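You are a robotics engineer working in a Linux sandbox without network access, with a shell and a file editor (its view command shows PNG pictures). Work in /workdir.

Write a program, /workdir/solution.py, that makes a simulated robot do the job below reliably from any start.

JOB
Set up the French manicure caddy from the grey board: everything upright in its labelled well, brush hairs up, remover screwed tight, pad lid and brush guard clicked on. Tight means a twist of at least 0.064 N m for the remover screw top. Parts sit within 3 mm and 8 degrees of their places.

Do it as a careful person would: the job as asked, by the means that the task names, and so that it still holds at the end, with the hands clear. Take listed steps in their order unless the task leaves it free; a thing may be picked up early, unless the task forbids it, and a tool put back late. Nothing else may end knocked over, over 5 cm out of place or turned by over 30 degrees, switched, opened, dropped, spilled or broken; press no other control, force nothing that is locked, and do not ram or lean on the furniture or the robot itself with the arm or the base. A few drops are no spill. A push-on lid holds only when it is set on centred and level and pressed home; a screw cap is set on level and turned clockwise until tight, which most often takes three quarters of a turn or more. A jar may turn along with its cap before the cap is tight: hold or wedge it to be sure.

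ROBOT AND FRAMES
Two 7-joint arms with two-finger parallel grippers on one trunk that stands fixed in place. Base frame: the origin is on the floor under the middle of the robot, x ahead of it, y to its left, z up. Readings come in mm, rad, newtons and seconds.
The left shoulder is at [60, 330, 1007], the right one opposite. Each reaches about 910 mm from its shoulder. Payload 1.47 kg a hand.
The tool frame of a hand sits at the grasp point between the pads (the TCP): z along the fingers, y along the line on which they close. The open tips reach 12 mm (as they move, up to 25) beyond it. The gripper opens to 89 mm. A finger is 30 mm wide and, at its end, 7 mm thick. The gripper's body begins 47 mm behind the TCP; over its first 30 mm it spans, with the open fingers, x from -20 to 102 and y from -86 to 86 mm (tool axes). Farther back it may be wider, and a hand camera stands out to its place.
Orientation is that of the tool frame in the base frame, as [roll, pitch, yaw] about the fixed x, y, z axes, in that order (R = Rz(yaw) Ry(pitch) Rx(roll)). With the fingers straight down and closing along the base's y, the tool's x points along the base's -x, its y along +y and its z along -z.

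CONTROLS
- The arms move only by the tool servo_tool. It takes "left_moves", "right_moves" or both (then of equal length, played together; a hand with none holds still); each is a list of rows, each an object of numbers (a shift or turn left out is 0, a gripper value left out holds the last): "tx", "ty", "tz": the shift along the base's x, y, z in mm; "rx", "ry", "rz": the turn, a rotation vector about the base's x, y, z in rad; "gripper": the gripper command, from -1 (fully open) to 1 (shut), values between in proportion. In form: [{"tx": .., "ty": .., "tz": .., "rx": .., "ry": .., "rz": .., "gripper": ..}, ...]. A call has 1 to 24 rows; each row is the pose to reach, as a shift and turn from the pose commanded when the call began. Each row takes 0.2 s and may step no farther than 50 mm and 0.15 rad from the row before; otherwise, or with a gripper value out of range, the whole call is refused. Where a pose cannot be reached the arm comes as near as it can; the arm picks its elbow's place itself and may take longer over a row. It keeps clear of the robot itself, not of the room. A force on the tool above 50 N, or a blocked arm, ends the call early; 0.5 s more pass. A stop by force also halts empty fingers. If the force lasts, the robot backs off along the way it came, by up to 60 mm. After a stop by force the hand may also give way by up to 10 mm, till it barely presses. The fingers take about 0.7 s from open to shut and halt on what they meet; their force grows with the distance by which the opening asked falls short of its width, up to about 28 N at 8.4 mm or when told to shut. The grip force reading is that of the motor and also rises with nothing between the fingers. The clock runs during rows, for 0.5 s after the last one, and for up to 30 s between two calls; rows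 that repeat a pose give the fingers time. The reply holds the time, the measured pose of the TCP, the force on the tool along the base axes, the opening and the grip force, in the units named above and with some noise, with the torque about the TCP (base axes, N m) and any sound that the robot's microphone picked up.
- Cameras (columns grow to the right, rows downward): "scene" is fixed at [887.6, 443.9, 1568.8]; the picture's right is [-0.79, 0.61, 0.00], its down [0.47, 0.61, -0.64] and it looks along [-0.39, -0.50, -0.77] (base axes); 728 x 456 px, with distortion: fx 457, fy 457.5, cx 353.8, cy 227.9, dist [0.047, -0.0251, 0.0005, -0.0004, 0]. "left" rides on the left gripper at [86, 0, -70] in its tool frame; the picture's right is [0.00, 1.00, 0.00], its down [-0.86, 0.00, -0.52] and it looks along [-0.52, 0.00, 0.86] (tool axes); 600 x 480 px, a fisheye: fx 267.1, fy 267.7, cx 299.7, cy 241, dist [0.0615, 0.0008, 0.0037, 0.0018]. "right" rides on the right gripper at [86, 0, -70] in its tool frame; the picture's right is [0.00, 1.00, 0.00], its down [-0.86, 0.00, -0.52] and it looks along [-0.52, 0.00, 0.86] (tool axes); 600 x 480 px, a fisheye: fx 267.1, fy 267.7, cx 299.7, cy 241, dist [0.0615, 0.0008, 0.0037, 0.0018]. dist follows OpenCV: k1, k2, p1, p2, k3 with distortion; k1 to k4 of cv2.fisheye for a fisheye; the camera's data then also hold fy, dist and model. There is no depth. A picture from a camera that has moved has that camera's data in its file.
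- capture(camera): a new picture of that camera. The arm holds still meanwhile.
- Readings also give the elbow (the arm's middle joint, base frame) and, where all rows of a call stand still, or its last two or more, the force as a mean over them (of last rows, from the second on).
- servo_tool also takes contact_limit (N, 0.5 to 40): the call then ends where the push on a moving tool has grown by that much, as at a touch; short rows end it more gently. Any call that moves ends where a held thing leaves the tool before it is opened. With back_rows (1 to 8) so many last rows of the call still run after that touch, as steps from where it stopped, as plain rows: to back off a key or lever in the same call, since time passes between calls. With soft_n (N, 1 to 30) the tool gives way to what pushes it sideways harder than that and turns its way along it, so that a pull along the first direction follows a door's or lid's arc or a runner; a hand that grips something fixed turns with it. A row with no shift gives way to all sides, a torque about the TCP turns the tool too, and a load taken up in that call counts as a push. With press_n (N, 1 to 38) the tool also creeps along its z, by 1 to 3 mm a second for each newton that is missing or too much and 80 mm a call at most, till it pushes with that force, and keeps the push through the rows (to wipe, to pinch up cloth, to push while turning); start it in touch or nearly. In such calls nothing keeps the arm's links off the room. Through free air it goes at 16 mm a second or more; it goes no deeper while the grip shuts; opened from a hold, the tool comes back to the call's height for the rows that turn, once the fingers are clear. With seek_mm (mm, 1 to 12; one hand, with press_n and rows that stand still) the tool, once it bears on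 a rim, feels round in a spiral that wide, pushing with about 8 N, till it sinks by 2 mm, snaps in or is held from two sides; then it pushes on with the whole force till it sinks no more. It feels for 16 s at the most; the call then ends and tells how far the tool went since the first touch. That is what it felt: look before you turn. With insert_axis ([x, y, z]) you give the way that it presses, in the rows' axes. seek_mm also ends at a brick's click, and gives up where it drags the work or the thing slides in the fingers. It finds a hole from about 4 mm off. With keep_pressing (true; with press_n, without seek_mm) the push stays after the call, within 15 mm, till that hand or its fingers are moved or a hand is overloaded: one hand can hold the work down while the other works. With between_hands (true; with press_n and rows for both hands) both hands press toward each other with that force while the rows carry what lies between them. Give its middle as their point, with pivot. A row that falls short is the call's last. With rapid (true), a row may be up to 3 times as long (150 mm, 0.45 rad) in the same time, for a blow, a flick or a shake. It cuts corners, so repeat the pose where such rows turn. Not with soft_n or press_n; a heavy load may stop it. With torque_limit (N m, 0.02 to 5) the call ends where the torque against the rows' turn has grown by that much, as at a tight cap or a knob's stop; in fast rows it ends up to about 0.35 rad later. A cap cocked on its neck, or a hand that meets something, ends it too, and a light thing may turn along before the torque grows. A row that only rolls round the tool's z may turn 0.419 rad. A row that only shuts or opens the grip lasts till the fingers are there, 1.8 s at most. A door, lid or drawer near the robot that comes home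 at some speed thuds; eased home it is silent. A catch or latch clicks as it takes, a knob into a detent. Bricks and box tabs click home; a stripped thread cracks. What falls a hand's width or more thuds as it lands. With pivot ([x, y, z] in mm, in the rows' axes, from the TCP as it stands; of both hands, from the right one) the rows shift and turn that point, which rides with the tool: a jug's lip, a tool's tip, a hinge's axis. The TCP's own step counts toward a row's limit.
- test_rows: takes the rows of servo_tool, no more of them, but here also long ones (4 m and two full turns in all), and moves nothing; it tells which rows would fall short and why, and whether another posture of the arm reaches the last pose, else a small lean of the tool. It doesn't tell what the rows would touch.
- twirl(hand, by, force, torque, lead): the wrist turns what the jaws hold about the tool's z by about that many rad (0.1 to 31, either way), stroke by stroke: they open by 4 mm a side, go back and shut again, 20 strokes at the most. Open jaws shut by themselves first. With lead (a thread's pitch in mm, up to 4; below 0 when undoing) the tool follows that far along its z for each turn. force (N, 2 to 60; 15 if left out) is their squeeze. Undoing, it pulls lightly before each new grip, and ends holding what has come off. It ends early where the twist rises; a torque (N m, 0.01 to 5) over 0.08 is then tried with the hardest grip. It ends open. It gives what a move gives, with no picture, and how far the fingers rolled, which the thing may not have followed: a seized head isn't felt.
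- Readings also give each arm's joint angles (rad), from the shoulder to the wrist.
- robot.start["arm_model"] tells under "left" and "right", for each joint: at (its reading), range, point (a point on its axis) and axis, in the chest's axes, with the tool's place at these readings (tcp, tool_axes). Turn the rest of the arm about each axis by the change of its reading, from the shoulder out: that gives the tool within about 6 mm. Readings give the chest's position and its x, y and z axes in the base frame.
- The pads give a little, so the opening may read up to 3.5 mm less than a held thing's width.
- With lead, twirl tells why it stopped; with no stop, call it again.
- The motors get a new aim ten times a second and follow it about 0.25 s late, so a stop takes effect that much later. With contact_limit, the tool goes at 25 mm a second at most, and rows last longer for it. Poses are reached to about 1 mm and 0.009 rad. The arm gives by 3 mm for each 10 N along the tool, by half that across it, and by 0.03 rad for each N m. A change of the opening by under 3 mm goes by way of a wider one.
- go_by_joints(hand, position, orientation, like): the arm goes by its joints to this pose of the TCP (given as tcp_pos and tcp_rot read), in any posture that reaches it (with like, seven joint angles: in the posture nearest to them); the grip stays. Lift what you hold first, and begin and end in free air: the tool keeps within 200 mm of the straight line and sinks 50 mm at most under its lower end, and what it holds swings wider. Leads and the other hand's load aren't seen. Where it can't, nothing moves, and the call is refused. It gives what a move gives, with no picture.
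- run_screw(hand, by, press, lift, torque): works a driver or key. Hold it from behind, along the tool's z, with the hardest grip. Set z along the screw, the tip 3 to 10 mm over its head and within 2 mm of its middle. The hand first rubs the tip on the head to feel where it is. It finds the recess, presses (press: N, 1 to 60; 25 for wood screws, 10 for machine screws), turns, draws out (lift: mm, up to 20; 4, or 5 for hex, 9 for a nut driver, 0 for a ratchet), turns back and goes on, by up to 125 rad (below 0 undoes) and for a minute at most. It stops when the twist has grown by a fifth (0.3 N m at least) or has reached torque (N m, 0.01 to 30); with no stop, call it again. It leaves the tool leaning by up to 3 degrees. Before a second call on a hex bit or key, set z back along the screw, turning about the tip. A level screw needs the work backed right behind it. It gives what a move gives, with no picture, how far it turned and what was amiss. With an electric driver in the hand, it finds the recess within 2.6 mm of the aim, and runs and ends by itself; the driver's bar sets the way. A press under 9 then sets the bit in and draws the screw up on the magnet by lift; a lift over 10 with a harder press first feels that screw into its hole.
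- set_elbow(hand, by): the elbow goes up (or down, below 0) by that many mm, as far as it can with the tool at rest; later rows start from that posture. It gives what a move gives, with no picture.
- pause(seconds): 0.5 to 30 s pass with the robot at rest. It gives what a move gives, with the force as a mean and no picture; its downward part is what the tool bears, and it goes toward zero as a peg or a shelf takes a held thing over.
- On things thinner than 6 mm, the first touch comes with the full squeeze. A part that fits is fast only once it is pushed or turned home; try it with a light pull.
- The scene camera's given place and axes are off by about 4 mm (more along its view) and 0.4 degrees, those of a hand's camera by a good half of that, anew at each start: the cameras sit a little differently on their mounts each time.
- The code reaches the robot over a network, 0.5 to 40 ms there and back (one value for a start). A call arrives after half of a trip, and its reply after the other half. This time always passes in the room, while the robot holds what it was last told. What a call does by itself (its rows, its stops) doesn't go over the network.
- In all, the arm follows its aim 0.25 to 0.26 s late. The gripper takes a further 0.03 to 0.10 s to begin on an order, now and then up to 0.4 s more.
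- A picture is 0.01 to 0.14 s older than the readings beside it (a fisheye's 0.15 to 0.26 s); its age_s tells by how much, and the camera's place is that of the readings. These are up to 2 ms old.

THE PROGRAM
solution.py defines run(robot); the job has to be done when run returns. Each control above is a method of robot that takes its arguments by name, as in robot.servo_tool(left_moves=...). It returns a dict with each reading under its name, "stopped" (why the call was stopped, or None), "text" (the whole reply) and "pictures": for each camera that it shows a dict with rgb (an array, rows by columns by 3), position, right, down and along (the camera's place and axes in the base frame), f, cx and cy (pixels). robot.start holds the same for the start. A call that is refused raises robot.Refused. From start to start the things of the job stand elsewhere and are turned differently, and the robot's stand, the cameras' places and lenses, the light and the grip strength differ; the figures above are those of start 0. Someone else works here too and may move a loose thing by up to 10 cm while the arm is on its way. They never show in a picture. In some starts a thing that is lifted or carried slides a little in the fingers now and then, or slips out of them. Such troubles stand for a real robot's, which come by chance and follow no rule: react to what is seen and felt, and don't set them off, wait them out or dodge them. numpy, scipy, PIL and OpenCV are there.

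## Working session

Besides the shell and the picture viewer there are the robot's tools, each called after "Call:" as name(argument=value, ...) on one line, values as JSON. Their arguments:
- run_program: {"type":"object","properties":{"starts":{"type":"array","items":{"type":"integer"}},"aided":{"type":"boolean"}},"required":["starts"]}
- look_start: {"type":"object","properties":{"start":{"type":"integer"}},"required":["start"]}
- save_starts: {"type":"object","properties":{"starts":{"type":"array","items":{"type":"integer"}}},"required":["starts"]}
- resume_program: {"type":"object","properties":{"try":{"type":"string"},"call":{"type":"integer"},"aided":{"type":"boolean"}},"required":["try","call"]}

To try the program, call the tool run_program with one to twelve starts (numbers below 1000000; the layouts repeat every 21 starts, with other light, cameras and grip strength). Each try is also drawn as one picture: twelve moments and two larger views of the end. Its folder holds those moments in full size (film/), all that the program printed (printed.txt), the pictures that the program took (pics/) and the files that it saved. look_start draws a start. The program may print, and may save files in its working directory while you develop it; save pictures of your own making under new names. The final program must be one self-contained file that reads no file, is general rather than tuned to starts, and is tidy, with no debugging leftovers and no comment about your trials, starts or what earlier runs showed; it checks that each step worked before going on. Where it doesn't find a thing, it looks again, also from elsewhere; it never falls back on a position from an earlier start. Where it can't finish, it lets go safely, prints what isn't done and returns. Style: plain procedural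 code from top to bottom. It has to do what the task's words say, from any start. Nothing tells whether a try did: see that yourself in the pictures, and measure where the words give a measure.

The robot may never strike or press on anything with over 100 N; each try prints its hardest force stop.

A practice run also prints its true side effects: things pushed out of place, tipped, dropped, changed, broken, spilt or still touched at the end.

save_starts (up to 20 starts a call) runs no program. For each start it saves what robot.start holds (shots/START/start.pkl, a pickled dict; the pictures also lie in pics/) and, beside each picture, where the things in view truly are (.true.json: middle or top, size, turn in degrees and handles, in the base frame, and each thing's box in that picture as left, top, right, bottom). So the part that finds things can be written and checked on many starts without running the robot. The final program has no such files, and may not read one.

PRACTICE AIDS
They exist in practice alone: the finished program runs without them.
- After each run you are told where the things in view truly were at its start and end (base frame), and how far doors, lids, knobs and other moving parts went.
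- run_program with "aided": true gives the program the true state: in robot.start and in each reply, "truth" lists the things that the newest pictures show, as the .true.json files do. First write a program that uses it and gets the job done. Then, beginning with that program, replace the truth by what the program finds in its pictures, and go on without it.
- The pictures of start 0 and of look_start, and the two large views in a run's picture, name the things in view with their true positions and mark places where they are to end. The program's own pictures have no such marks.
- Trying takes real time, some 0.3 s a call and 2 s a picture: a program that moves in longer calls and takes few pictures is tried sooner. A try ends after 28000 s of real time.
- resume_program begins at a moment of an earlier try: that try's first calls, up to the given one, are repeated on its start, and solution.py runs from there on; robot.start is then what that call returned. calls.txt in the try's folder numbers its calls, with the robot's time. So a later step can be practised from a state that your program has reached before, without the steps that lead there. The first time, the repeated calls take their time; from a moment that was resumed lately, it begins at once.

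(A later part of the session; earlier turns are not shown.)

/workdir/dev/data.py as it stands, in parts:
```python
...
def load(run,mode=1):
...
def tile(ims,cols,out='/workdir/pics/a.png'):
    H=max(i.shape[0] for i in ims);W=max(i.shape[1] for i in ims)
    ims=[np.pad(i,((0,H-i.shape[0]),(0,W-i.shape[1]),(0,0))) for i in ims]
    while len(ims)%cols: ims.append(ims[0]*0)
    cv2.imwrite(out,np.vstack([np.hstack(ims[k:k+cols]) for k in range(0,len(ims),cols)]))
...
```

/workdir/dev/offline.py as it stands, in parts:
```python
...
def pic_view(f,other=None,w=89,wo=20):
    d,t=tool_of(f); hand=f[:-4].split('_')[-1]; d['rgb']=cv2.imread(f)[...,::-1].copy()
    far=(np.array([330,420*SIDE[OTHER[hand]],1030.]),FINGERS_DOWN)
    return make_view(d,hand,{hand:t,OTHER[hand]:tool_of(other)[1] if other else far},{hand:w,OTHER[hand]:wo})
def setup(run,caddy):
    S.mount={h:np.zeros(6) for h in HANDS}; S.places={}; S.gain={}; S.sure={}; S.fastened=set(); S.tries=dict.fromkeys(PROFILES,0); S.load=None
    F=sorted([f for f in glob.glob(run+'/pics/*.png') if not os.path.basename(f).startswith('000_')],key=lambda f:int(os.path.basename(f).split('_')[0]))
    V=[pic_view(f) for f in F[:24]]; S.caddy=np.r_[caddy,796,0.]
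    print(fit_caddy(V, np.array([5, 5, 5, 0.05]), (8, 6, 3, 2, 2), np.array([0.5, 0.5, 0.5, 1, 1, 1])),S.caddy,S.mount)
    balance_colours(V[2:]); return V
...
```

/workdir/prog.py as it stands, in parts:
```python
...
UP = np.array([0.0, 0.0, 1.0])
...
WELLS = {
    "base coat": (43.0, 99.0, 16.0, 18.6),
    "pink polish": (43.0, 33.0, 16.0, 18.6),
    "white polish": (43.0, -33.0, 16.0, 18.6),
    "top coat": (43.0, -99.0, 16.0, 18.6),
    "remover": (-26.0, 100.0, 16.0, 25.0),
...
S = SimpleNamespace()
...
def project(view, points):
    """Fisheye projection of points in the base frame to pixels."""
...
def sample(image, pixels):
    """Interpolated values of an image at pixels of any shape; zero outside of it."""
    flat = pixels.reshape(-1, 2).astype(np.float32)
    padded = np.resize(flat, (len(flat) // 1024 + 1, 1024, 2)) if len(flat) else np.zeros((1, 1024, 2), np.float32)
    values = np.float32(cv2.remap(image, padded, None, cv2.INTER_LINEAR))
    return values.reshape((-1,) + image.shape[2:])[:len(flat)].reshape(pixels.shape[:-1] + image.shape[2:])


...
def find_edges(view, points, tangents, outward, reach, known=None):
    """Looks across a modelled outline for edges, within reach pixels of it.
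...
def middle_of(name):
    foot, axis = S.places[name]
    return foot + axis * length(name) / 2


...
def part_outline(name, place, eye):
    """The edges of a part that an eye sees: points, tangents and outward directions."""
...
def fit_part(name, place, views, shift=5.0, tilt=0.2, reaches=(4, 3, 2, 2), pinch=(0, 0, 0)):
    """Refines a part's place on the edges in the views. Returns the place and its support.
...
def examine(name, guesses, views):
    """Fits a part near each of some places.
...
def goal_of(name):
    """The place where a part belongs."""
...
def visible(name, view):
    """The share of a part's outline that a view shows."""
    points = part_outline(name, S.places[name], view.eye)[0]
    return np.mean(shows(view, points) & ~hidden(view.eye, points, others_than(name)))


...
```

Call:
run_program(starts=[103,104,105,106,107,108,109,110])

```text
start 103: the program ran to its end; ended at 864 s after 601 calls; force stops 0; side effects: none; picture: runs/022_start103/film.png
truly, at the start (base frame, mm): new white polish middle [384.0, 312.0, 800.0], turned -159.0 degrees; new top coat middle [458.0, 287.0, 800.0], turned -163.0 degrees; new base coat middle [516.0, 257.0, 800.0], turned 128.0 degrees; new pink polish middle [456.0, 368.0, 794.0], turned 44.0 degrees; new remover middle [520.0, -179.0, 815.0], turned -106.0 degrees; dip cup middle [320.0, 200.0, 776.0], turned -171.0 degrees; pad tub middle [517.0, -341.0, 789.0], turned -176.0 degrees; filbert brush middle [370.0, 195.0, 781.0], turned 2.0 degrees; remover screw top middle [351.0, -248.0, 775.0], turned -180.0 degrees; pad tub lid middle [361.0, -134.0, 778.0], turned 18.0 degrees; brush guard middle [308.0, 102.0, 783.0], turned -153.0 degrees; caddy block middle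 [497.0, 0.0, 781.0], turned -90.0 degrees; grey work board middle [450.0, 0.0, 771.0], turned -90.0 degrees; practice nail with the gold peg middle [645.0, 137.0, 784.0], turned -85.0 degrees; practice nail with the black peg middle [645.0, 181.0, 784.0], turned -85.0 degrees; practice nail with the white peg middle [645.0, 225.0, 784.0], turned -90.0 degrees
truly, at the end (base frame, mm): new white polish middle [539.0, -33.0, 814.0], turned 161.0 degrees; new top coat middle [540.0, -100.0, 814.0], turned -89.0 degrees; new base coat middle [541.0, 99.0, 814.0], turned 107.0 degrees; new pink polish middle [540.0, 33.0, 814.0], turned -11.0 degrees; new remover middle [471.0, 100.0, 829.0], turned -94.0 degrees; dip cup middle [472.0, 32.0, 800.0], turned -131.0 degrees; pad tub middle [473.0, -94.0, 806.0], turned -107.0 degrees; filbert brush middle [471.0, -24.0, 849.0], turned -9.0 degrees; remover screw top middle [471.0, 100.0, 873.0], turned -171.0 degrees; pad tub lid middle [473.0, -94.0, 836.0], turned 18.0 degrees; brush guard middle [470.0, -24.0, 912.0], turned -153.0 degrees; emery board middle [602.0, -430.0, 766.0], turned -89.0 degrees; sanding bit middle [625.0, 455.0, 771.0], turned to -0.0 degrees (shut 0.0, open 360.0); emery board middle [627.0, -433.0, 766.0], turned -91.0 degrees; electric nail file switch middle [625.0, 565.0, 785.0], turned to -12.0 degrees (shut -12.0, open 12.0); electric nail file middle [625.0, 534.0, 771.0], turned -90.0 degrees
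truly, parts that move: sanding bit turns from 0 (shut) to 360 (open) degrees: -0 at the start, -0 to -0 on the way, -0 at the end; electric nail file switch turns from -12 (shut) to 12 (open) degrees: -12 at the start, -12 to -12 on the way, -12 at the end; clean-up brush bristles turns from -65 (shut) to 65 (open) degrees: 0 at the start, 0 to 0 on the way, 0 at the end
base coat: left hand, to its place
pink polish: left hand, to its place
Trouble: the left arm was stopped: stopped in row 9 (left hand): the held thing left the tool; the commanded pose is now the measured one
white polish: left hand, to its place
Trouble: not where it was: top coat
white polish: left hand, to its place
top coat: left hand, to its place
pink polish: left hand, to its place
remover: right hand, to its place
dip cup: right hand, to its place
pad tub: right hand, to its place
brush: left hand, to its place
screw top: left hand, to its place
pad lid: right hand, to its place
brush guard: left hand, to its place
The caddy is set up.

start 104: the program ran to its end; ended at 796 s after 586 calls; force stops 0; side effects: none; picture: runs/022_start104/film.png
truly, at the start (base frame, mm): new white polish middle [418.0, 475.0, 775.0], turned -8.0 degrees; new top coat middle [642.0, 414.0, 800.0], turned 97.0 degrees; new base coat middle [522.0, 306.0, 800.0], turned -104.0 degrees; new pink polish middle [606.0, 319.0, 800.0], turned -145.0 degrees; new remover middle [633.0, -169.0, 815.0], turned 88.0 degrees; dip cup middle [470.0, 77.0, 779.0], turned 7.0 degrees; pad tub middle [469.0, -229.0, 791.0], turned -138.0 degrees; filbert brush middle [470.0, 295.0, 781.0], turned 2.0 degrees; remover screw top middle [591.0, -272.0, 769.0], turned -9.0 degrees; pad tub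 lid middle [524.0, -87.0, 778.0], turned 119.0 degrees; brush guard middle [461.0, -117.0, 789.0], turned -42.0 degrees; grey work board middle [550.0, 100.0, 771.0], turned -90.0 degrees; caddy block middle [597.0, 100.0, 781.0], turned -90.0 degrees; emery board middle [702.0, -330.0, 766.0], turned -89.0 degrees; emery board middle [727.0, -333.0, 766.0], turned -91.0 degrees; buffer block middle [758.0, -285.0, 776.0], turned -88.0 degrees
truly, at the end (base frame, mm): new white polish middle [641.0, 66.0, 814.0], turned -60.0 degrees; new top coat middle [640.0, 0.0, 814.0], turned 57.0 degrees; new base coat middle [640.0, 198.0, 814.0], turned -108.0 degrees; new pink polish middle [640.0, 132.0, 814.0], turned -165.0 degrees; new remover middle [572.0, 201.0, 829.0], turned 107.0 degrees; dip cup middle [572.0, 133.0, 800.0], turned -13.0 degrees; pad tub middle [574.0, 7.0, 806.0], turned -167.0 degrees; filbert brush middle [571.0, 75.0, 848.0], turned 10.0 degrees; remover screw top middle [572.0, 201.0, 873.0], turned 31.0 degrees; pad tub lid middle [574.0, 7.0, 836.0], turned 128.0 degrees; brush guard middle [571.0, 75.0, 912.0], turned -18.0 degrees
truly, parts that move: right table drawer slides from 0 (shut) to 300 (open) mm: 0 at the start, 0 to 0 on the way, 0 at the end; clean-up brush bristles turns from -65 (shut) to 65 (open) degrees: 0 at the start, 0 to 0 on the way, 0 at the end; sanding bit turns from 0 (shut) to 360 (open) degrees: -0 at the start, -0 to -0 on the way, -0 at the end; electric nail file switch turns from -12 (shut) to 12 (open) degrees: -12 at the start, -12 to -12 on the way, -12 at the end
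base coat: left hand, to its place
Trouble: the left arm was stopped: stopped in row 10 (left hand): the held thing left the tool; the commanded pose is now the measured one
base coat: left hand, to its place
pink polish: left hand, to its place
top coat: left hand, to its place
white polish: left hand, to its place
remover: right hand, to its place
dip cup: left hand, to its place
pad tub: right hand, to its place
brush: left hand, to its place
screw top: right hand, to a free spot
screw top: left hand, to its place
pad lid: right hand, to its place
brush guard: left hand, to its place
The caddy is set up.

start 105: the program ran to its end; ended at 732 s after 505 calls; force stops 0; side effects: none; picture: runs/022_start105/film.png
truly, at the start (base frame, mm): new white polish middle [690.0, 203.0, 800.0], turned -123.0 degrees; new top coat middle [606.0, 250.0, 794.0], turned -9.0 degrees; new base coat middle [686.0, 280.0, 794.0], turned -71.0 degrees; new pink polish middle [596.0, 78.0, 800.0], turned -43.0 degrees; new remover middle [641.0, -278.0, 815.0], turned 103.0 degrees; dip cup middle [543.0, 275.0, 773.0], turned 31.0 degrees; pad tub middle [660.0, -432.0, 790.0], turned -23.0 degrees; filbert brush middle [519.0, 95.0, 781.0], turned 2.0 degrees; remover screw top middle [548.0, -226.0, 775.0], turned -17.0 degrees; pad tub lid middle [498.0, -35.0, 778.0], turned -176.0 degrees; brush guard middle [551.0, 89.0, 789.0], turned 72.0 degrees; grey work board middle [600.0, -100.0, 771.0], turned -90.0 degrees; caddy block middle [647.0, -100.0, 781.0], turned -90.0 degrees; practice nail with the blue peg middle [795.0, 169.0, 784.0], turned -93.0 degrees; practice nail with the green peg middle [795.0, 213.0, 784.0], turned -97.0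 degrees; practice nail with the white peg middle [795.0, 125.0, 784.0], turned -90.0 degrees
truly, at the end (base frame, mm): new white polish middle [690.0, -132.0, 814.0], turned -152.0 degrees; new top coat middle [691.0, -199.0, 814.0], turned -49.0 degrees; new base coat middle [691.0, 0.0, 814.0], turned -91.0 degrees; new pink polish middle [690.0, -67.0, 814.0], turned -63.0 degrees; new remover middle [621.0, 1.0, 829.0], turned 113.0 degrees; dip cup middle [621.0, -67.0, 800.0], turned -11.0 degrees; pad tub middle [623.0, -193.0, 806.0], turned 46.0 degrees; filbert brush middle [621.0, -125.0, 848.0], turned -24.0 degrees; remover screw top middle [621.0, 1.0, 873.0], turned -8.0 degrees; pad tub lid middle [623.0, -193.0, 836.0], turned -176.0 degrees; brush guard middle [621.0, -125.0, 912.0], turned 47.0 degrees
truly, parts that move: clean-up brush bristles turns from -65 (shut) to 65 (open) degrees: 0 at the start, 0 to 0 on the way, 0 at the end; sanding bit turns from 0 (shut) to 360 (open) degrees: -0 at the start, -0 to -0 on the way, -0 at the end; electric nail file switch turns from -12 (shut) to 12 (open) degrees: -12 at the start, -12 to -12 on the way, -12 at the end
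base coat: left hand, to its place
pink polish: right hand, to its place
white polish: left hand, to its place
top coat: right hand, to its place
remover: right hand, to its place
dip cup: left hand, to its place
pad tub: right hand, to its place
brush: left hand, to its place
screw top: right hand, to its place
pad lid: right hand, to its place
brush guard: right hand, to its place
The caddy is set up.

start 106: the program ran to its end; ended at 734 s after 518 calls; force stops 0; side effects: none; picture: runs/022_start106/film.png
truly, at the start (base frame, mm): new white polish middle [463.0, 343.0, 800.0], turned 113.0 degrees; new top coat middle [381.0, 162.0, 800.0], turned 33.0 degrees; new base coat middle [521.0, 282.0, 800.0], turned 94.0 degrees; new pink polish middle [526.0, 462.0, 794.0], turned -70.0 degrees; new remover middle [505.0, -121.0, 815.0], turned 162.0 degrees; dip cup middle [467.0, 416.0, 779.0], turned 24.0 degrees; pad tub middle [388.0, -94.0, 792.0], turned 58.0 degrees; filbert brush middle [420.0, 295.0, 781.0], turned 2.0 degrees; remover screw top middle [382.0, 91.0, 775.0], turned 159.0 degrees; pad tub lid middle [548.0, -298.0, 772.0], turned -143.0 degrees; brush guard middle [493.0, -65.0, 789.0], turned 172.0 degrees; caddy block middle [547.0, 100.0, 781.0], turned -90.0 degrees; grey work board middle [500.0, 100.0, 771.0], turned -90.0 degrees; clean-up brush middle [692.0, 6.0, 764.0], turned 58.0 degrees; cotton pad middle [738.0, 61.0, 761.0], its own corners [[717.0, 82.0, 761.0], [717.0, 41.0, 761.0], [758.0, 41.0, 761.0], [758.0, 82.0, 761.0]], 100% lying open; buffer block middle [708.0, -285.0, 776.0], turned -88.0 degrees
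truly, at the end (base frame, mm): new white polish middle [590.0, 67.0, 814.0], turned 83.0 degrees; new top coat middle [591.0, 1.0, 814.0], turned 3.0 degrees; new base coat middle [590.0, 198.0, 814.0], turned 97.0 degrees; new pink polish middle [591.0, 133.0, 814.0], turned -110.0 degrees; new remover middle [521.0, 200.0, 829.0], turned -176.0 degrees; dip cup middle [521.0, 133.0, 800.0], turned -38.0 degrees; pad tub middle [524.0, 7.0, 806.0], turned 78.0 degrees; filbert brush middle [521.0, 75.0, 848.0], turned 8.0 degrees; remover screw top middle [521.0, 200.0, 873.0], turned 162.0 degrees; pad tub lid middle [524.0, 7.0, 836.0], turned -103.0 degrees; brush guard middle [521.0, 75.0, 912.0], turned -141.0 degrees; emery board middle [652.0, -330.0, 766.0], turned -89.0 degrees; practice nail with the green peg middle [695.0, 413.0, 784.0], turned -97.0 degrees; emery board middle [677.0, -333.0, 766.0], turned -91.0 degrees; practice nail with the blue peg middle [695.0, 369.0, 784.0], turned -93.0 degrees; grey work board middle [500.0, 100.0, 771.0], turned -90.0 degrees
truly, parts that move: right table drawer slides from 0 (shut) to 300 (open) mm: 0 at the start, 0 to 0 on the way, 0 at the end; left table drawer slides from 0 (shut) to 300 (open) mm: 0 at the start, 0 to 0 on the way, 0 at the end; clean-up brush bristles turns from -65 (shut) to 65 (open) degrees: 0 at the start, 0 to 0 on the way, 0 at the end; sanding bit turns from 0 (shut) to 360 (open) degrees: -0 at the start, -0 to -0 on the way, -0 at the end; electric nail file switch turns from -12 (shut) to 12 (open) degrees: -12 at the start, -12 to -12 on the way, -12 at the end
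base coat: left hand, to its place
pink polish: left hand, to its place
white polish: left hand, to its place
top coat: right hand, to its place
remover: left hand, to its place
dip cup: left hand, to its place
pad tub: left hand, to its place
brush: left hand, to its place
Trouble: the brush is not where it was put
screw top: left hand, to its place
pad lid: right hand, to its place
brush guard: left hand, to its place
The caddy is set up.

start 107: the program ran to its end; ended at 885 s after 646 calls; force stops 0; side effects: none; picture: runs/022_start107/film.png
truly, at the start (base frame, mm): new white polish middle [512.0, 313.0, 800.0], turned -138.0 degrees; new top coat middle [517.0, 432.0, 774.0], turned 4.0 degrees; new base coat middle [404.0, 111.0, 800.0], turned 95.0 degrees; new pink polish middle [546.0, 435.0, 794.0], turned -166.0 degrees; new remover middle [541.0, -132.0, 815.0], turned 175.0 degrees; dip cup middle [594.0, 232.0, 779.0], turned 20.0 degrees; pad tub middle [427.0, -301.0, 786.0], turned 74.0 degrees; filbert brush middle [420.0, 245.0, 781.0], turned 2.0 degrees; remover screw top middle [514.0, -303.0, 769.0], turned 99.0 degrees; pad tub lid middle [407.0, 41.0, 779.0], turned 156.0 degrees; brush guard middle [584.0, 318.0, 789.0], turned 77.0 degrees; grey work board middle [500.0, 50.0, 771.0], turned -90.0 degrees; caddy block middle [547.0, 50.0, 781.0], turned -90.0 degrees
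truly, at the end (base frame, mm): new white polish middle [590.0, 16.0, 814.0], turned -168.0 degrees; new top coat middle [590.0, -50.0, 814.0], turned 154.0 degrees; new base coat middle [591.0, 150.0, 814.0], turned 105.0 degrees; new pink polish middle [589.0, 83.0, 814.0], turned 165.0 degrees; new remover middle [521.0, 151.0, 829.0], turned 147.0 degrees; dip cup middle [520.0, 83.0, 800.0], turned 28.0 degrees; pad tub middle [430.0, -372.0, 786.0], turned 74.0 degrees; filbert brush middle [521.0, 23.0, 849.0], turned -29.0 degrees; remover screw top middle [521.0, 151.0, 873.0], turned 11.0 degrees; pad tub lid middle [407.0, 41.0, 779.0], turned 156.0 degrees; brush guard middle [521.0, 22.0, 912.0], turned 39.0 degrees; emery board middle [652.0, -380.0, 766.0], turned -89.0 degrees; emery board middle [677.0, -383.0, 766.0], turned -91.0 degrees; sanding bit middle [675.0, 505.0, 771.0], turned to -0.0 degrees (shut 0.0, open 360.0); practice nail with the green peg middle [695.0, 363.0, 784.0], turned -97.0 degrees
truly, parts that move: left table drawer slides from 0 (shut) to 300 (open) mm: 0 at the start, 0 to 0 on the way, 0 at the end; right table drawer slides from 0 (shut) to 300 (open) mm: 0 at the start, 0 to 0 on the way, 0 at the end; clean-up brush bristles turns from -65 (shut) to 65 (open) degrees: 0 at the start, 0 to 0 on the way, 0 at the end; sanding bit turns from 0 (shut) to 360 (open) degrees: -0 at the start, -0 to -0 on the way, -0 at the end; electric nail file switch turns from -12 (shut) to 12 (open) degrees: -12 at the start, -12 to -12 on the way, -12 at the end
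base coat: left hand, to its place
pink polish: left hand, to its place
white polish: left hand, to its place
Trouble: go_by_joints was refused: it found no way there; nothing moved
top coat: left hand, to a free spot
top coat: left hand, to its place
remover: right hand, to its place
dip cup: left hand, to its place
pad tub: right hand, to its place
Trouble: the pad tub was not free to be gripped
pad tub: right hand, to its place
Trouble: not where it was: screw top
pad tub: right hand, to its place
Trouble: not where it was: screw top
pad tub: right hand, to its place
Trouble: not where it was: screw top
pad tub: right hand, to its place
Trouble: not where it was: screw top
pad tub: right hand, to its place
Trouble: not where it was: screw top
pad tub: right hand, to its place
Trouble: not where it was: screw top
pad tub: right hand, to its place
Trouble: not where it was: screw top
brush: left hand, to its place
screw top: right hand, to its place
brush guard: left hand, to its place
Not done: pad lid, pad tub

start 108: the program ran to its end; ended at 758 s after 524 calls; force stops 0; side effects: none; picture: runs/022_start108/film.png
truly, at the start (base frame, mm): new white polish middle [451.0, 339.0, 794.0], turned 16.0 degrees; new top coat middle [401.0, -6.0, 800.0], turned -105.0 degrees; new base coat middle [365.0, -149.0, 794.0], turned 87.0 degrees; new pink polish middle [540.0, 136.0, 800.0], turned -174.0 degrees; new remover middle [395.0, -296.0, 815.0], turned 56.0 degrees; dip cup middle [387.0, -76.0, 779.0], turned -126.0 degrees; pad tub middle [551.0, -249.0, 792.0], turned 84.0 degrees; filbert brush middle [420.0, 145.0, 781.0], turned 2.0 degrees; remover screw top middle [421.0, -171.0, 775.0], turned 113.0 degrees; pad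 tub lid middle [582.0, -337.0, 778.0], turned -175.0 degrees; brush guard middle [388.0, 95.0, 789.0], turned -99.0 degrees; caddy block middle [547.0, -50.0, 781.0], turned -90.0 degrees; grey work board middle [500.0, -50.0, 771.0], turned -90.0 degrees; practice nail with the gold peg middle [695.0, 87.0, 784.0], turned -85.0 degrees; practice nail with the black peg middle [695.0, 131.0, 784.0], turned -85.0 degrees; practice nail with the white peg middle [695.0, 175.0, 784.0], turned -90.0 degrees
truly, at the end (base frame, mm): new white polish middle [590.0, -83.0, 814.0], turned -23.0 degrees; new top coat middle [591.0, -149.0, 814.0], turned -125.0 degrees; new base coat middle [590.0, 49.0, 814.0], turned 121.0 degrees; new pink polish middle [591.0, -17.0, 814.0], turned 176.0 degrees; new remover middle [521.0, 51.0, 829.0], turned 80.0 degrees; dip cup middle [521.0, -17.0, 800.0], turned -124.0 degrees; pad tub middle [524.0, -144.0, 806.0], turned 111.0 degrees; filbert brush middle [521.0, -75.0, 848.0], turned 6.0 degrees; remover screw top middle [521.0, 51.0, 873.0], turned 128.0 degrees; pad tub lid middle [524.0, -144.0, 836.0], turned -133.0 degrees; brush guard middle [521.0, -76.0, 912.0], turned -125.0 degrees; emery board middle [652.0, -480.0, 766.0], turned -89.0 degrees; sanding bit middle [675.0, 405.0, 771.0], turned to -0.0 degrees (shut 0.0, open 360.0); electric nail file switch middle [675.0, 515.0, 785.0], turned to -12.0 degrees (shut -12.0, open 12.0); electric nail file middle [675.0, 484.0, 771.0], turned -90.0 degrees; emery board middle [677.0, -483.0, 766.0], turned -91.0 degrees
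truly, parts that move: sanding bit turns from 0 (shut) to 360 (open) degrees: -0 at the start, -0 to -0 on the way, -0 at the end; left table drawer slides from 0 (shut) to 300 (open) mm: 0 at the start, 0 to 0 on the way, 0 at the end; right table drawer slides from 0 (shut) to 300 (open) mm: 0 at the start, 0 to 0 on the way, 0 at the end; electric nail file switch turns from -12 (shut) to 12 (open) degrees: -12 at the start, -12 to -12 on the way, -12 at the end; clean-up brush bristles turns from -65 (shut) to 65 (open) degrees: 0 at the start, 0 to 0 on the way, 0 at the end
base coat: left hand, to its place
pink polish: left hand, to its place
white polish: left hand, to its place
top coat: right hand, to its place
remover: right hand, to its place
dip cup: left hand, to its place
pad tub: right hand, to its place
brush: left hand, to its place
screw top: right hand, to its place
pad lid: right hand, to its place
brush guard: right hand, to its place
The caddy is set up.

start 109: the program ran to its end; ended at 760 s after 537 calls; force stops 0; side effects: none; picture: runs/022_start109/film.png
truly, at the start (base frame, mm): new white polish middle [640.0, 297.0, 800.0], turned 37.0 degrees; new top coat middle [712.0, 337.0, 800.0], turned 99.0 degrees; new base coat middle [661.0, 450.0, 794.0], turned 123.0 degrees; new pink polish middle [546.0, 127.0, 800.0], turned 97.0 degrees; new remover middle [668.0, -108.0, 815.0], turned 38.0 degrees; dip cup middle [519.0, 277.0, 776.0], turned -142.0 degrees; pad tub middle [593.0, -169.0, 792.0], turned -90.0 degrees; filbert brush middle [570.0, 295.0, 781.0], turned 2.0 degrees; remover screw top middle [720.0, -208.0, 775.0], turned 51.0 degrees; pad tub lid middle [651.0, -287.0, 772.0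], turned 99.0 degrees; brush guard middle [649.0, -197.0, 789.0], turned -26.0 degrees; grey work board middle [650.0, 100.0, 771.0], turned -90.0 degrees; caddy block middle [697.0, 100.0, 781.0], turned -90.0 degrees
truly, at the end (base frame, mm): new white polish middle [741.0, 67.0, 814.0], turned 17.0 degrees; new top coat middle [740.0, 1.0, 814.0], turned 69.0 degrees; new base coat middle [740.0, 198.0, 814.0], turned 103.0 degrees; new pink polish middle [741.0, 132.0, 814.0], turned 97.0 degrees; new remover middle [671.0, 200.0, 829.0], turned 58.0 degrees; dip cup middle [671.0, 132.0, 800.0], turned 166.0 degrees; pad tub middle [674.0, 7.0, 806.0], turned -80.0 degrees; filbert brush middle [671.0, 75.0, 848.0], turned -6.0 degrees; remover screw top middle [671.0, 200.0, 873.0], turned 81.0 degrees; pad tub lid middle [674.0, 7.0, 836.0], turned 139.0 degrees; brush guard middle [671.0, 75.0, 912.0], turned 1.0 degrees
truly, parts that move: clean-up brush bristles turns from -65 (shut) to 65 (open) degrees: 0 at the start, 0 to 0 on the way, 0 at the end; right table drawer slides from 0 (shut) to 300 (open) mm: 0 at the start, 0 to 0 on the way, 0 at the end; sanding bit turns from 0 (shut) to 360 (open) degrees: -0 at the start, -0 to -0 on the way, -0 at the end; electric nail file switch turns from -12 (shut) to 12 (open) degrees: -12 at the start, -12 to -12 on the way, -12 at the end
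base coat: left hand, to its place
pink polish: left hand, to its place
white polish: left hand, to its place
top coat: left hand, to its place
remover: left hand, to its place
dip cup: left hand, to its place
pad tub: right hand, to its place
brush: left hand, to its place
screw top: right hand, to a free spot
screw top: left hand, to its place
pad lid: right hand, to its place
Trouble: the right arm was stopped: out of reach
brush guard: right hand, to its place
The caddy is set up.

start 110: the program ran to its end; ended at 829 s after 567 calls; force stops 0; side effects: none; picture: runs/022_start110/film.png
truly, at the start (base frame, mm): new white polish middle [655.0, 428.0, 774.0], turned 178.0 degrees; new top coat middle [733.0, 303.0, 800.0], turned 98.0 degrees; new base coat middle [536.0, 254.0, 800.0], turned -92.0 degrees; new pink polish middle [614.0, 270.0, 800.0], turned -79.0 degrees; new remover middle [589.0, -190.0, 815.0], turned -86.0 degrees; dip cup middle [522.0, 14.0, 777.0], turned -26.0 degrees; pad tub middle [554.0, -314.0, 786.0], turned -100.0 degrees; filbert brush middle [570.0, 245.0, 781.0], turned 2.0 degrees; remover screw top middle [523.0, 122.0, 773.0], turned -171.0 degrees; pad tub lid middle [573.0, -105.0, 778.0], turned 31.0 degrees; brush guard middle [607.0, 188.0, 789.0], turned -79.0 degrees; grey work board middle [650.0, 50.0, 771.0], turned -90.0 degrees; caddy block middle [697.0, 50.0, 781.0], turned -90.0 degrees
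truly, at the end (base frame, mm): new white polish middle [740.0, 17.0, 814.0], turned 157.0 degrees; new top coat middle [740.0, -49.0, 814.0], turned 66.0 degrees; new base coat middle [740.0, 149.0, 814.0], turned -86.0 degrees; new pink polish middle [740.0, 82.0, 814.0], turned -90.0 degrees; new remover middle [671.0, 150.0, 829.0], turned -75.0 degrees; dip cup middle [671.0, 82.0, 800.0], turned -74.0 degrees; pad tub middle [674.0, -43.0, 806.0], turned -61.0 degrees; filbert brush middle [671.0, 25.0, 848.0], turned -21.0 degrees; remover screw top middle [671.0, 150.0, 873.0], turned 162.0 degrees; pad tub lid middle [674.0, -43.0, 836.0], turned 50.0 degrees; brush guard middle [671.0, 25.0, 912.0], turned -98.0 degrees
truly, parts that move: clean-up brush bristles turns from -65 (shut) to 65 (open) degrees: 0 at the start, 0 to 0 on the way, 0 at the end; right table drawer slides from 0 (shut) to 300 (open) mm: 0 at the start, 0 to 0 on the way, 0 at the end; sanding bit turns from 0 (shut) to 360 (open) degrees: -0 at the start, -0 to -0 on the way, -0 at the end; electric nail file switch turns from -12 (shut) to 12 (open) degrees: -12 at the start, -12 to -12 on the way, -12 at the end
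base coat: left hand, to its place
pink polish: left hand, to its place
top coat: left hand, to its place
white polish: left hand, to its place
remover: left hand, to its place
dip cup: left hand, to its place
pad tub: right hand, to its place
Trouble: the fingers did not hold the pad tub
pad tub: right hand, to its place
brush: left hand, to its place
screw top: left hand, to its place
pad lid: right hand, to its place
brush guard: left hand, to its place
The caddy is set up.
```

```bash
cd /workdir; ls runs/022_start107/pics | grep png | awk -F_ '$1>=340' | sed 's/.png//' | tr '\n' ' '; grep -c . runs/022_start107/calls.txt
```

```text
347_left 348_right 354_right 357_right 365_right 368_right 371_right 375_right 378_right 384_right 388_right 391_right 394_right 398_right 401_right 407_right 411_right 414_right 417_right 421_right 424_right 430_right 434_right 437_right 440_right 444_right 447_right 452_right 457_right 460_right 463_right 467_right 470_right 475_right 479_right 483_right 486_right 491_right 494_right 499_right 503_right 506_right 510_right 514_right 517_right 522_right 526_right 529_right 532_right 536_right 540_right 545_left 548_left 562_left 563_right 572_left 573_right 581_right 584_right 598_right 599_left 644_right 650_left 653_left 666_left 667_right 680_left 681_right 688_left 691_left 695_right 698_right 645
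```

View /workdir/runs/022_start107/film.png

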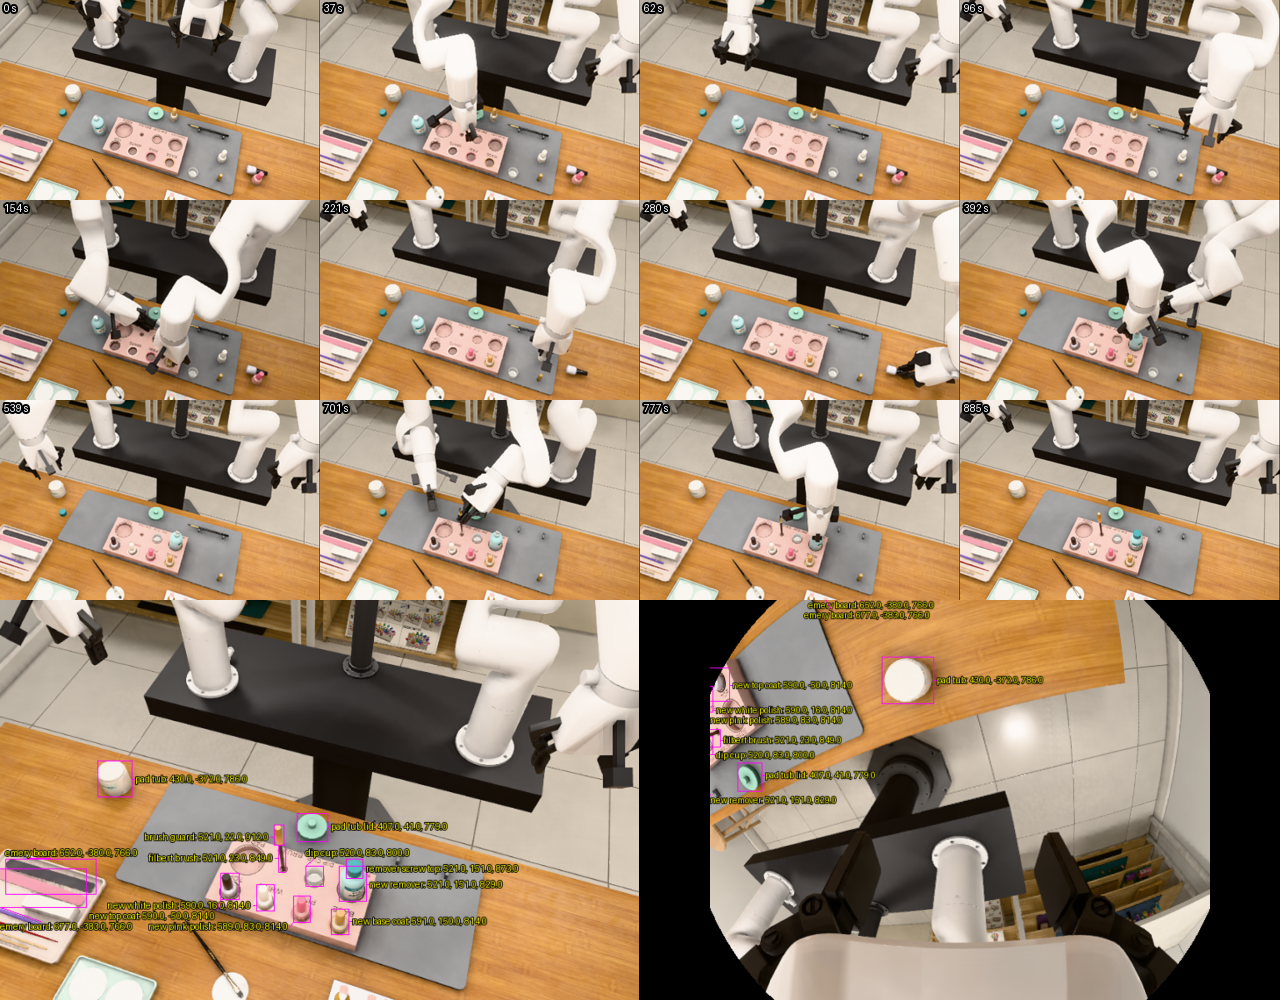

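```bash
cd /workdir && cat > dev/t37.py <<'E'
from offline import *
run='/workdir/runs/022_start107'; setup(run,[547,50]); P=run+'/pics/'
S.places={n:goal_of(n) for n in WELLS if n not in('brush','pad tub')}
S.places['pad tub']=(np.array([430,-372,760.]),UP); S.places['screw top']=(np.array([514,-303,760.]),UP)
ims=[]
for f in ('354_right','357_right','384_right','388_right','407_right','430_right'):
    v=pic_view(P+f+'.png',None,74,89); pl,m=examine('screw top',[S.places['screw top']],[v])
    print(f,v.eye,np.linalg.norm(middle_of('screw top')-v.eye),visible('screw top',v),m,pl,fit_part('screw top',S.places['screw top'],[v],np.array([4,4,6]),.12)[1])
    im=v.image[...,::-1].copy(); im[v.free==0]//=2
    for q in project(v,part_outline('screw top',S.places['screw top'],v.eye)[0]): cv2.circle(im,tuple(np.int32(q+.5).tolist()),0,(0,0,255),-1)
    ims.append(im)
tile(ims,3,'/tmp/a.png')
E
OMP_NUM_THREADS=1 python3 dev/t37.py
```

```text
0.8333660871524445 [546.39  50.04 796.1    0.  ] {'left': array([-0.16, -2.1 ,  0.61,  1.69,  2.18,  1.27]), 'right': array([-2.01,  1.23, -1.58, -1.03, -2.74, -0.47])}
354_right [ 466.7  -224.84  982.49] 232.54200406780274 1.0 1.1018120326674354 (array([ 513.64, -303.62,  759.36]), array([-0.  ,  0.01,  1.  ])) 0.9018120326674355
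357_right [ 511.4  -301.14  975.  ] 206.37093862190702 1.0 0.7179389180585851 (array([ 513.47, -303.18,  759.47]), array([-0., -0.,  1.])) 0.7055879681087348
384_right [ 481.57 -305.04  975.59] 209.4791952167042 1.0 0.21163816223269075 (array([ 513.88, -302.95,  759.8 ]), array([-0.  , -0.01,  1.  ])) 0.40679731300858085
388_right [ 563.28 -100.44 1020.96] 327.29168071177503 1.0 1.0893180120507746 (array([ 513.67, -303.1 ,  759.78]), array([-0.  ,  0.01,  1.  ])) 0.8893180120507747
407_right [ 481.08 -305.25  975.49] 209.45262512146346 1.0 0.3239974574234107 (array([ 513.94, -303.15,  759.59]), array([ 0., -0.,  1.])) 0.47046832211248274
430_right [ 480.28 -305.15  975.57] 209.66445627943804 1.0 0.20510931245305764 (array([ 514.  , -303.46,  759.81]), array([-0., -0.,  1.])) 0.34971323248665964
```

View /tmp/a.png

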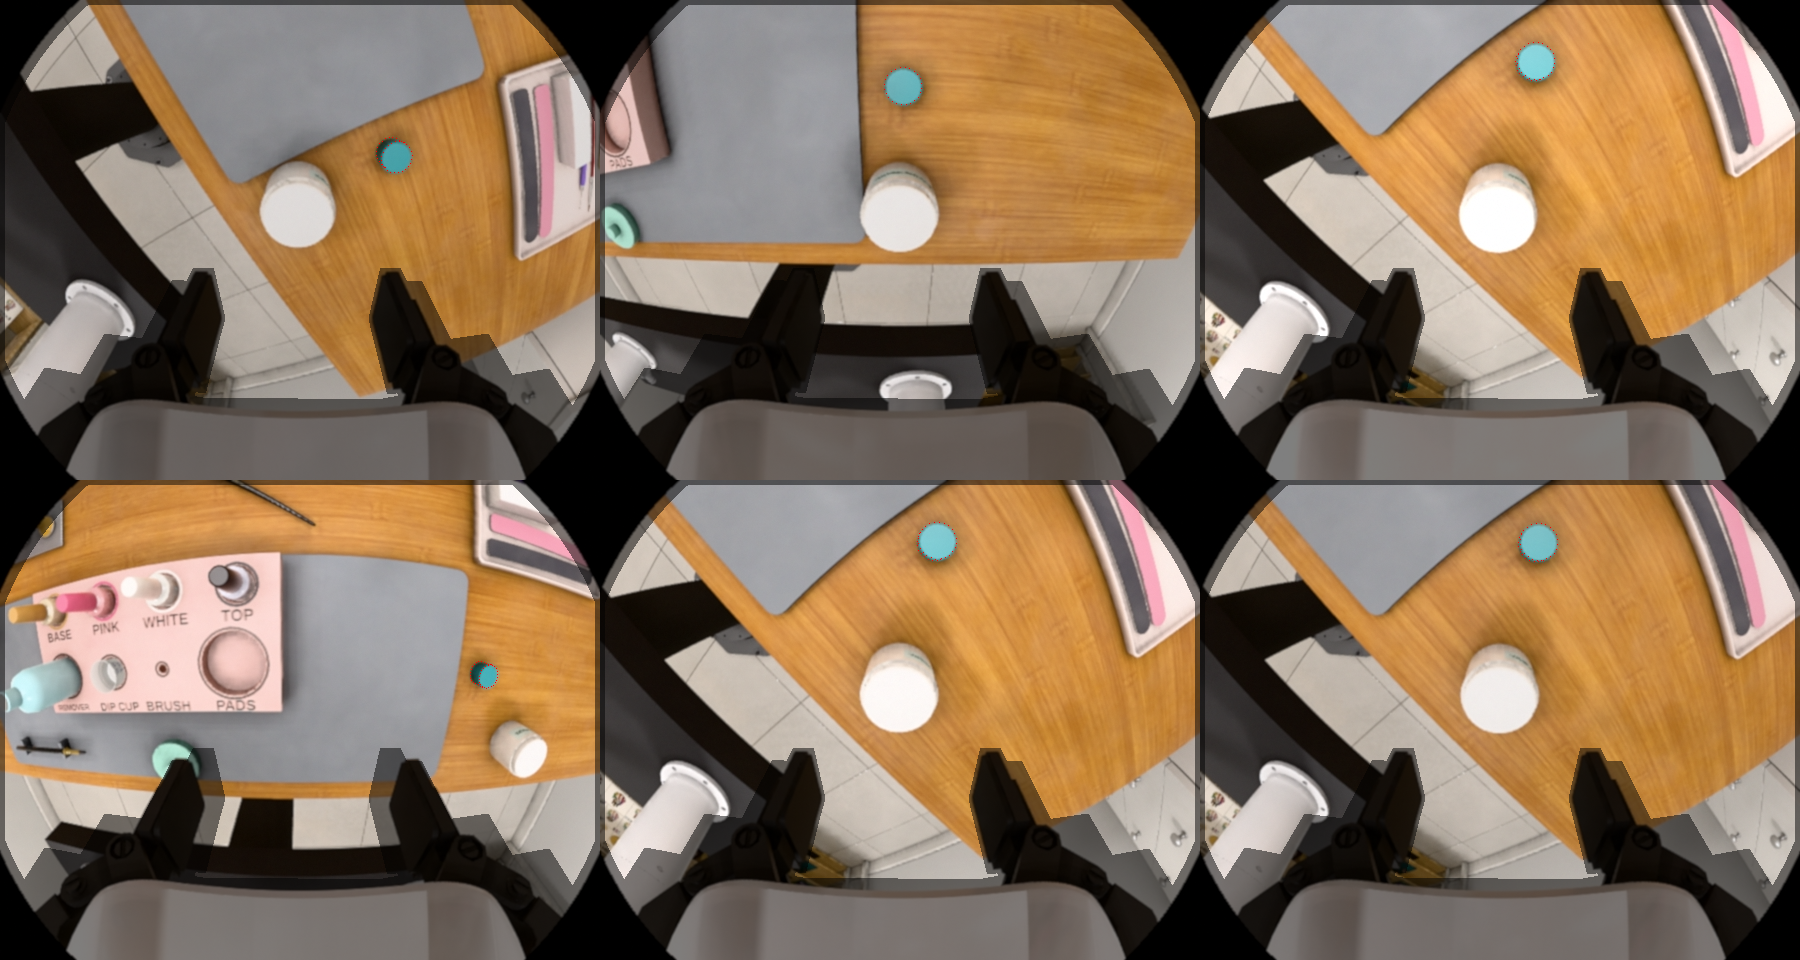

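```bash
cd /workdir && cat >> dev/t37.py <<'E'
ims=[]
for f in ('357_right','384_right','430_right'):
    v=pic_view(P+f+'.png',None,74,89); pl,s=fit_part('screw top',S.places['screw top'],[v],np.array([4,4,6]),.12)
    pts,tan,out=part_outline('screw top',pl,v.eye); found,normal,con=find_edges(v,pts,tan,out,2)
    print(len(pts),np.round((pts-pl[0])@pl[1]),((found-project(v,pts))*normal).sum(1),con)
    c=project(v,pl[0]+17*UP); z=10; x0,y0=np.int32(c-30); M=np.array([[z,0,-x0*z+(z-1)/2],[0,z,-y0*z+(z-1)/2]],float)
    im=cv2.warpAffine(v.image[...,::-1].copy(),M,(600,600),flags=cv2.INTER_CUBIC)
    for q,r in zip(project(v,pts),found):
        cv2.circle(im,tuple(np.int32(M@np.r_[q,1]+.5).tolist()),2,(0,0,255),-1); cv2.circle(im,tuple(np.int32(M@np.r_[r,1]+.5).tolist()),2,(0,0,0),-1)
    ims.append(im); r,g,b=sample(v.image,c[None])[0]*S.gain['right']; l=(r+g+b)/3+15; print(np.log(l/115),(r-g)/l,(b-g)/l)
tile(ims,3,'/tmp/a.png')
E
OMP_NUM_THREADS=1 python3 dev/t37.py | tail -n +8
```

```text
24 [17. 17. 17. 17. 17. 17. 17. 17. 17. 17. 17. 17. 17. 17. 17. 17. 17. 17. 17. 17. 17. 17. 17. 17.] [-0.31 -0.66 -0.23 -0.47 -0.53 -0.77 -0.19 -0.12  0.17 -0.26 -0.2  -0.5  -0.47 -0.18 -0.7  -0.78 -0.44 -0.65 -0.67 -0.85 -0.92 -1.31 -1.38 -0.94] [0.14 0.13 0.13 0.14 0.17 0.17 0.17 0.17 0.17 0.17 0.18 0.17 0.18 0.16 0.15 0.15 0.15 0.14 0.14 0.14 0.15 0.15 0.15 0.15]
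0.009909601 -0.40254107 0.012809431
35 [ 9.  9.  0.  0.  0. -0.  0. -0.  0. -0.  0. 17. 17. 17. 17. 17. 17. 17. 17. 17. 17. 17. 17. 17. 17. 17. 17. 17. 17. 17. 17. 17. 17. 17. 17.] [-0.17 -1.37 -2.25 -2.04 -1.43 -0.91 -0.27 -2.25 -2.25 -2.25 -2.25 -0.26  0.08  0.19  0.27  0.24  0.25  0.19 -0.14 -0.21 -0.5  -0.59 -0.68 -1.29 -1.69 -1.7  -1.73 -2.25
 -2.08 -2.22 -2.01 -1.73 -1.6  -1.05 -0.33] [0.18 0.14 0.   0.21 0.19 0.21 0.2  0.   0.   0.   0.   0.16 0.17 0.18 0.2  0.18 0.18 0.16 0.18 0.17 0.16 0.16 0.15 0.15 0.16 0.15 0.16 0.   0.15 0.14 0.15 0.14 0.17
 0.18 0.18]
0.17779362 -0.37341675 0.011248558
35 [ 9.  9. -0. -0. -0.  0.  0. -0.  0. -0. -0. 17. 17. 17. 17. 17. 17. 17. 17. 17. 17. 17. 17. 17. 17. 17. 17. 17. 17. 17. 17. 17. 17. 17. 17.] [-0.58 -0.87 -2.02 -2.04 -1.72 -1.57 -1.22 -1.56 -1.94 -1.94 -2.25  0.45  0.37  0.08 -0.46 -0.74 -0.61 -1.31 -1.06 -1.28 -1.08 -1.89 -1.56 -1.65 -1.87 -1.34 -0.84 -0.88
 -0.93 -1.24 -0.61 -0.86 -0.69 -0.    0.1 ] [0.21 0.15 0.23 0.24 0.22 0.24 0.22 0.16 0.2  0.18 0.   0.18 0.19 0.19 0.22 0.21 0.21 0.19 0.17 0.16 0.14 0.16 0.17 0.15 0.15 0.16 0.15 0.15 0.13 0.14 0.13 0.15 0.17
 0.17 0.17]
0.08978762 -0.37163758 0.009865917
```

View /tmp/a.png

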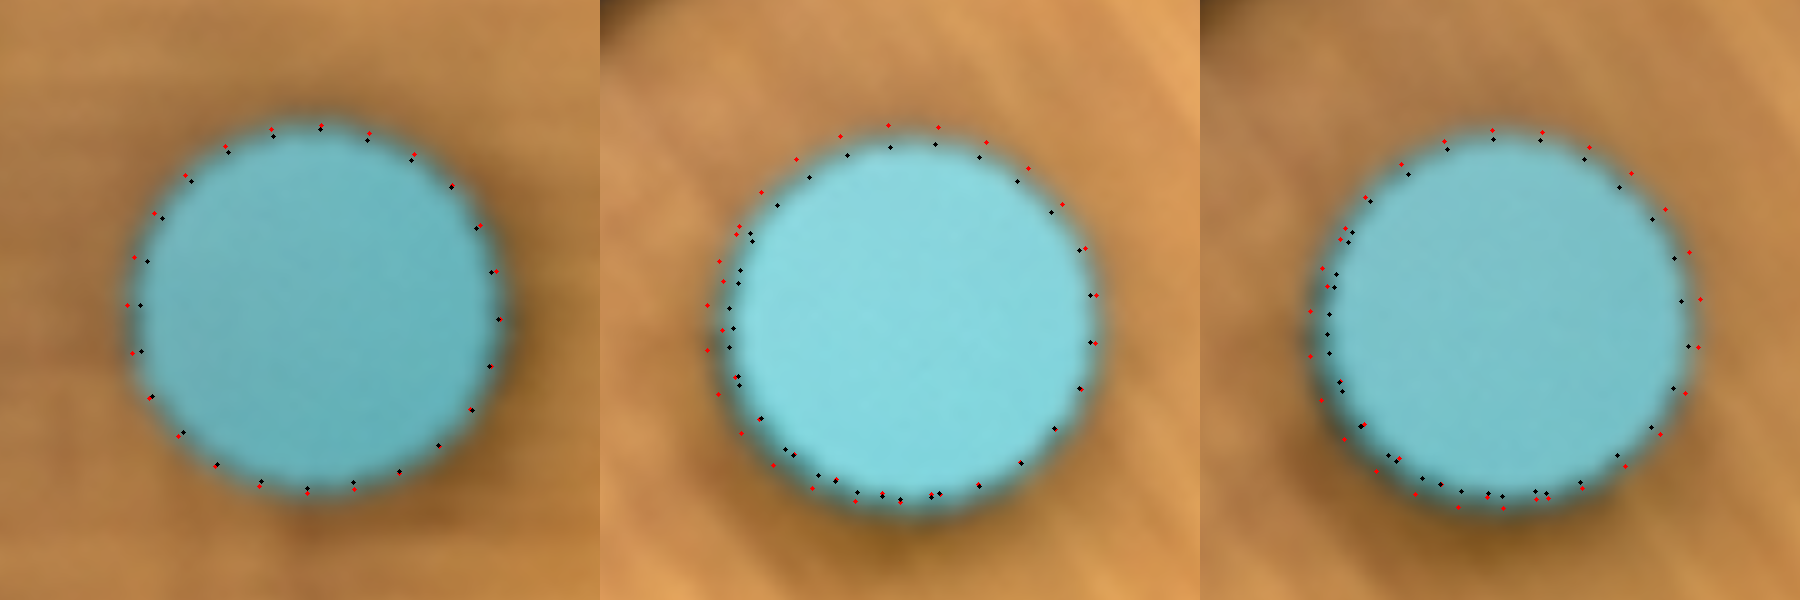

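```bash
cd /workdir && cat > dev/t38.py <<'E'
import glob,pickle,numpy as np,collections
C=collections.Counter()
for f in sorted(glob.glob('runs/01[2-8]_*/meta.pkl')):
    M=pickle.load(open(f,'rb')); seq=[]; cad=None
    for m in M:
        T={t['name']:t for t in m['truth'] or []}
        if 'caddy block' in T: cad=np.array(T['caddy block']['centre'])
        t=T.get('filbert brush')
        if t and cad is not None and 845<t['centre'][2]<851:
            o=tuple((np.array(t['centre'])-cad-[-26,-25,0])[:2].astype(int).tolist())+(t['tilt'],)
            if not seq or seq[-1]!=o: seq.append(o)
    print(f[5:16],seq)
E
python3 dev/t38.py; ls runs/022_start106/pics | grep png | awk -F_ '$1>=370 && $1<450' | sed 's/.png//' | tr '\n' ' '
```

```text
012_start23 [(0, 0, 0)]
012_start26 [(0, 0, 0)]
013_start42 [(0, 0, 0), (1, 0, 0), (1, 0, 1)]
013_start43 []
013_start45 [(0, 0, 0), (0, -1, 0), (0, 0, 0), (0, -1, 0)]
013_start46 [(0, 0, 0), (0, -1, 0), (0, 0, 0)]
013_start48 [(0, 0, 0), (-1, 0, 1)]
013_start49 [(0, 0, 0)]
013_start50 [(0, 0, 0)]
013_start51 [(0, 0, 0)]
015_start52 [(0, 0, 0), (3, -1, 3)]
015_start53 [(0, 0, 0)]
015_start54 [(0, -1, 0)]
015_start55 [(0, 0, 0)]
015_start56 [(0, 0, 0)]
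015_start57 [(0, 0, 0)]
015_start58 [(0, 0, 0)]
015_start59 [(0, 0, 0)]
016_start60 [(0, 0, 0), (0, -1, 0)]
016_start61 [(0, 0, 0)]
016_start62 [(0, -1, 0), (0, 0, 0)]
016_start64 [(0, -1, 0), (0, 0, 0), (1, 0, 1)]
016_start69 [(0, -1, 0), (0, 0, 1)]
016_start70 [(0, -1, 0), (0, 0, 0)]
016_start71 [(0, 0, 0), (0, 1, 0)]
016_start72 [(0, -1, 0), (0, 0, 0)]
017_start63 [(0, 0, 0), (2, 2, 3), (2, 0, 2), (3, 0, 2), (-3, -1, 3)]
017_start65 [(0, 0, 0)]
017_start66 [(0, 0, 0), (-1, 0, 0), (0, 0, 0)]
017_start67 [(0, 0, 0)]
017_start68 [(0, 0, 0)]
017_start73 []
018_start74 [(0, 0, 0)]
018_start75 [(0, 0, 0)]
018_start76 [(0, 0, 0), (0, -1, 0), (0, 0, 0)]
018_start77 [(0, 0, 0), (1, -1, 1)]
018_start78 [(0, 0, 0), (0, -1, 0)]
018_start79 [(0, 0, 0), (1, -1, 1)]
018_start80 [(0, 0, 0), (0, -1, 0)]
018_start81 [(0, 0, 0), (1, 0, 1)]
374_left 375_right 386_left 387_right 394_right 397_right 400_right 404_right 407_right 413_left 416_left 428_left 429_right 
```

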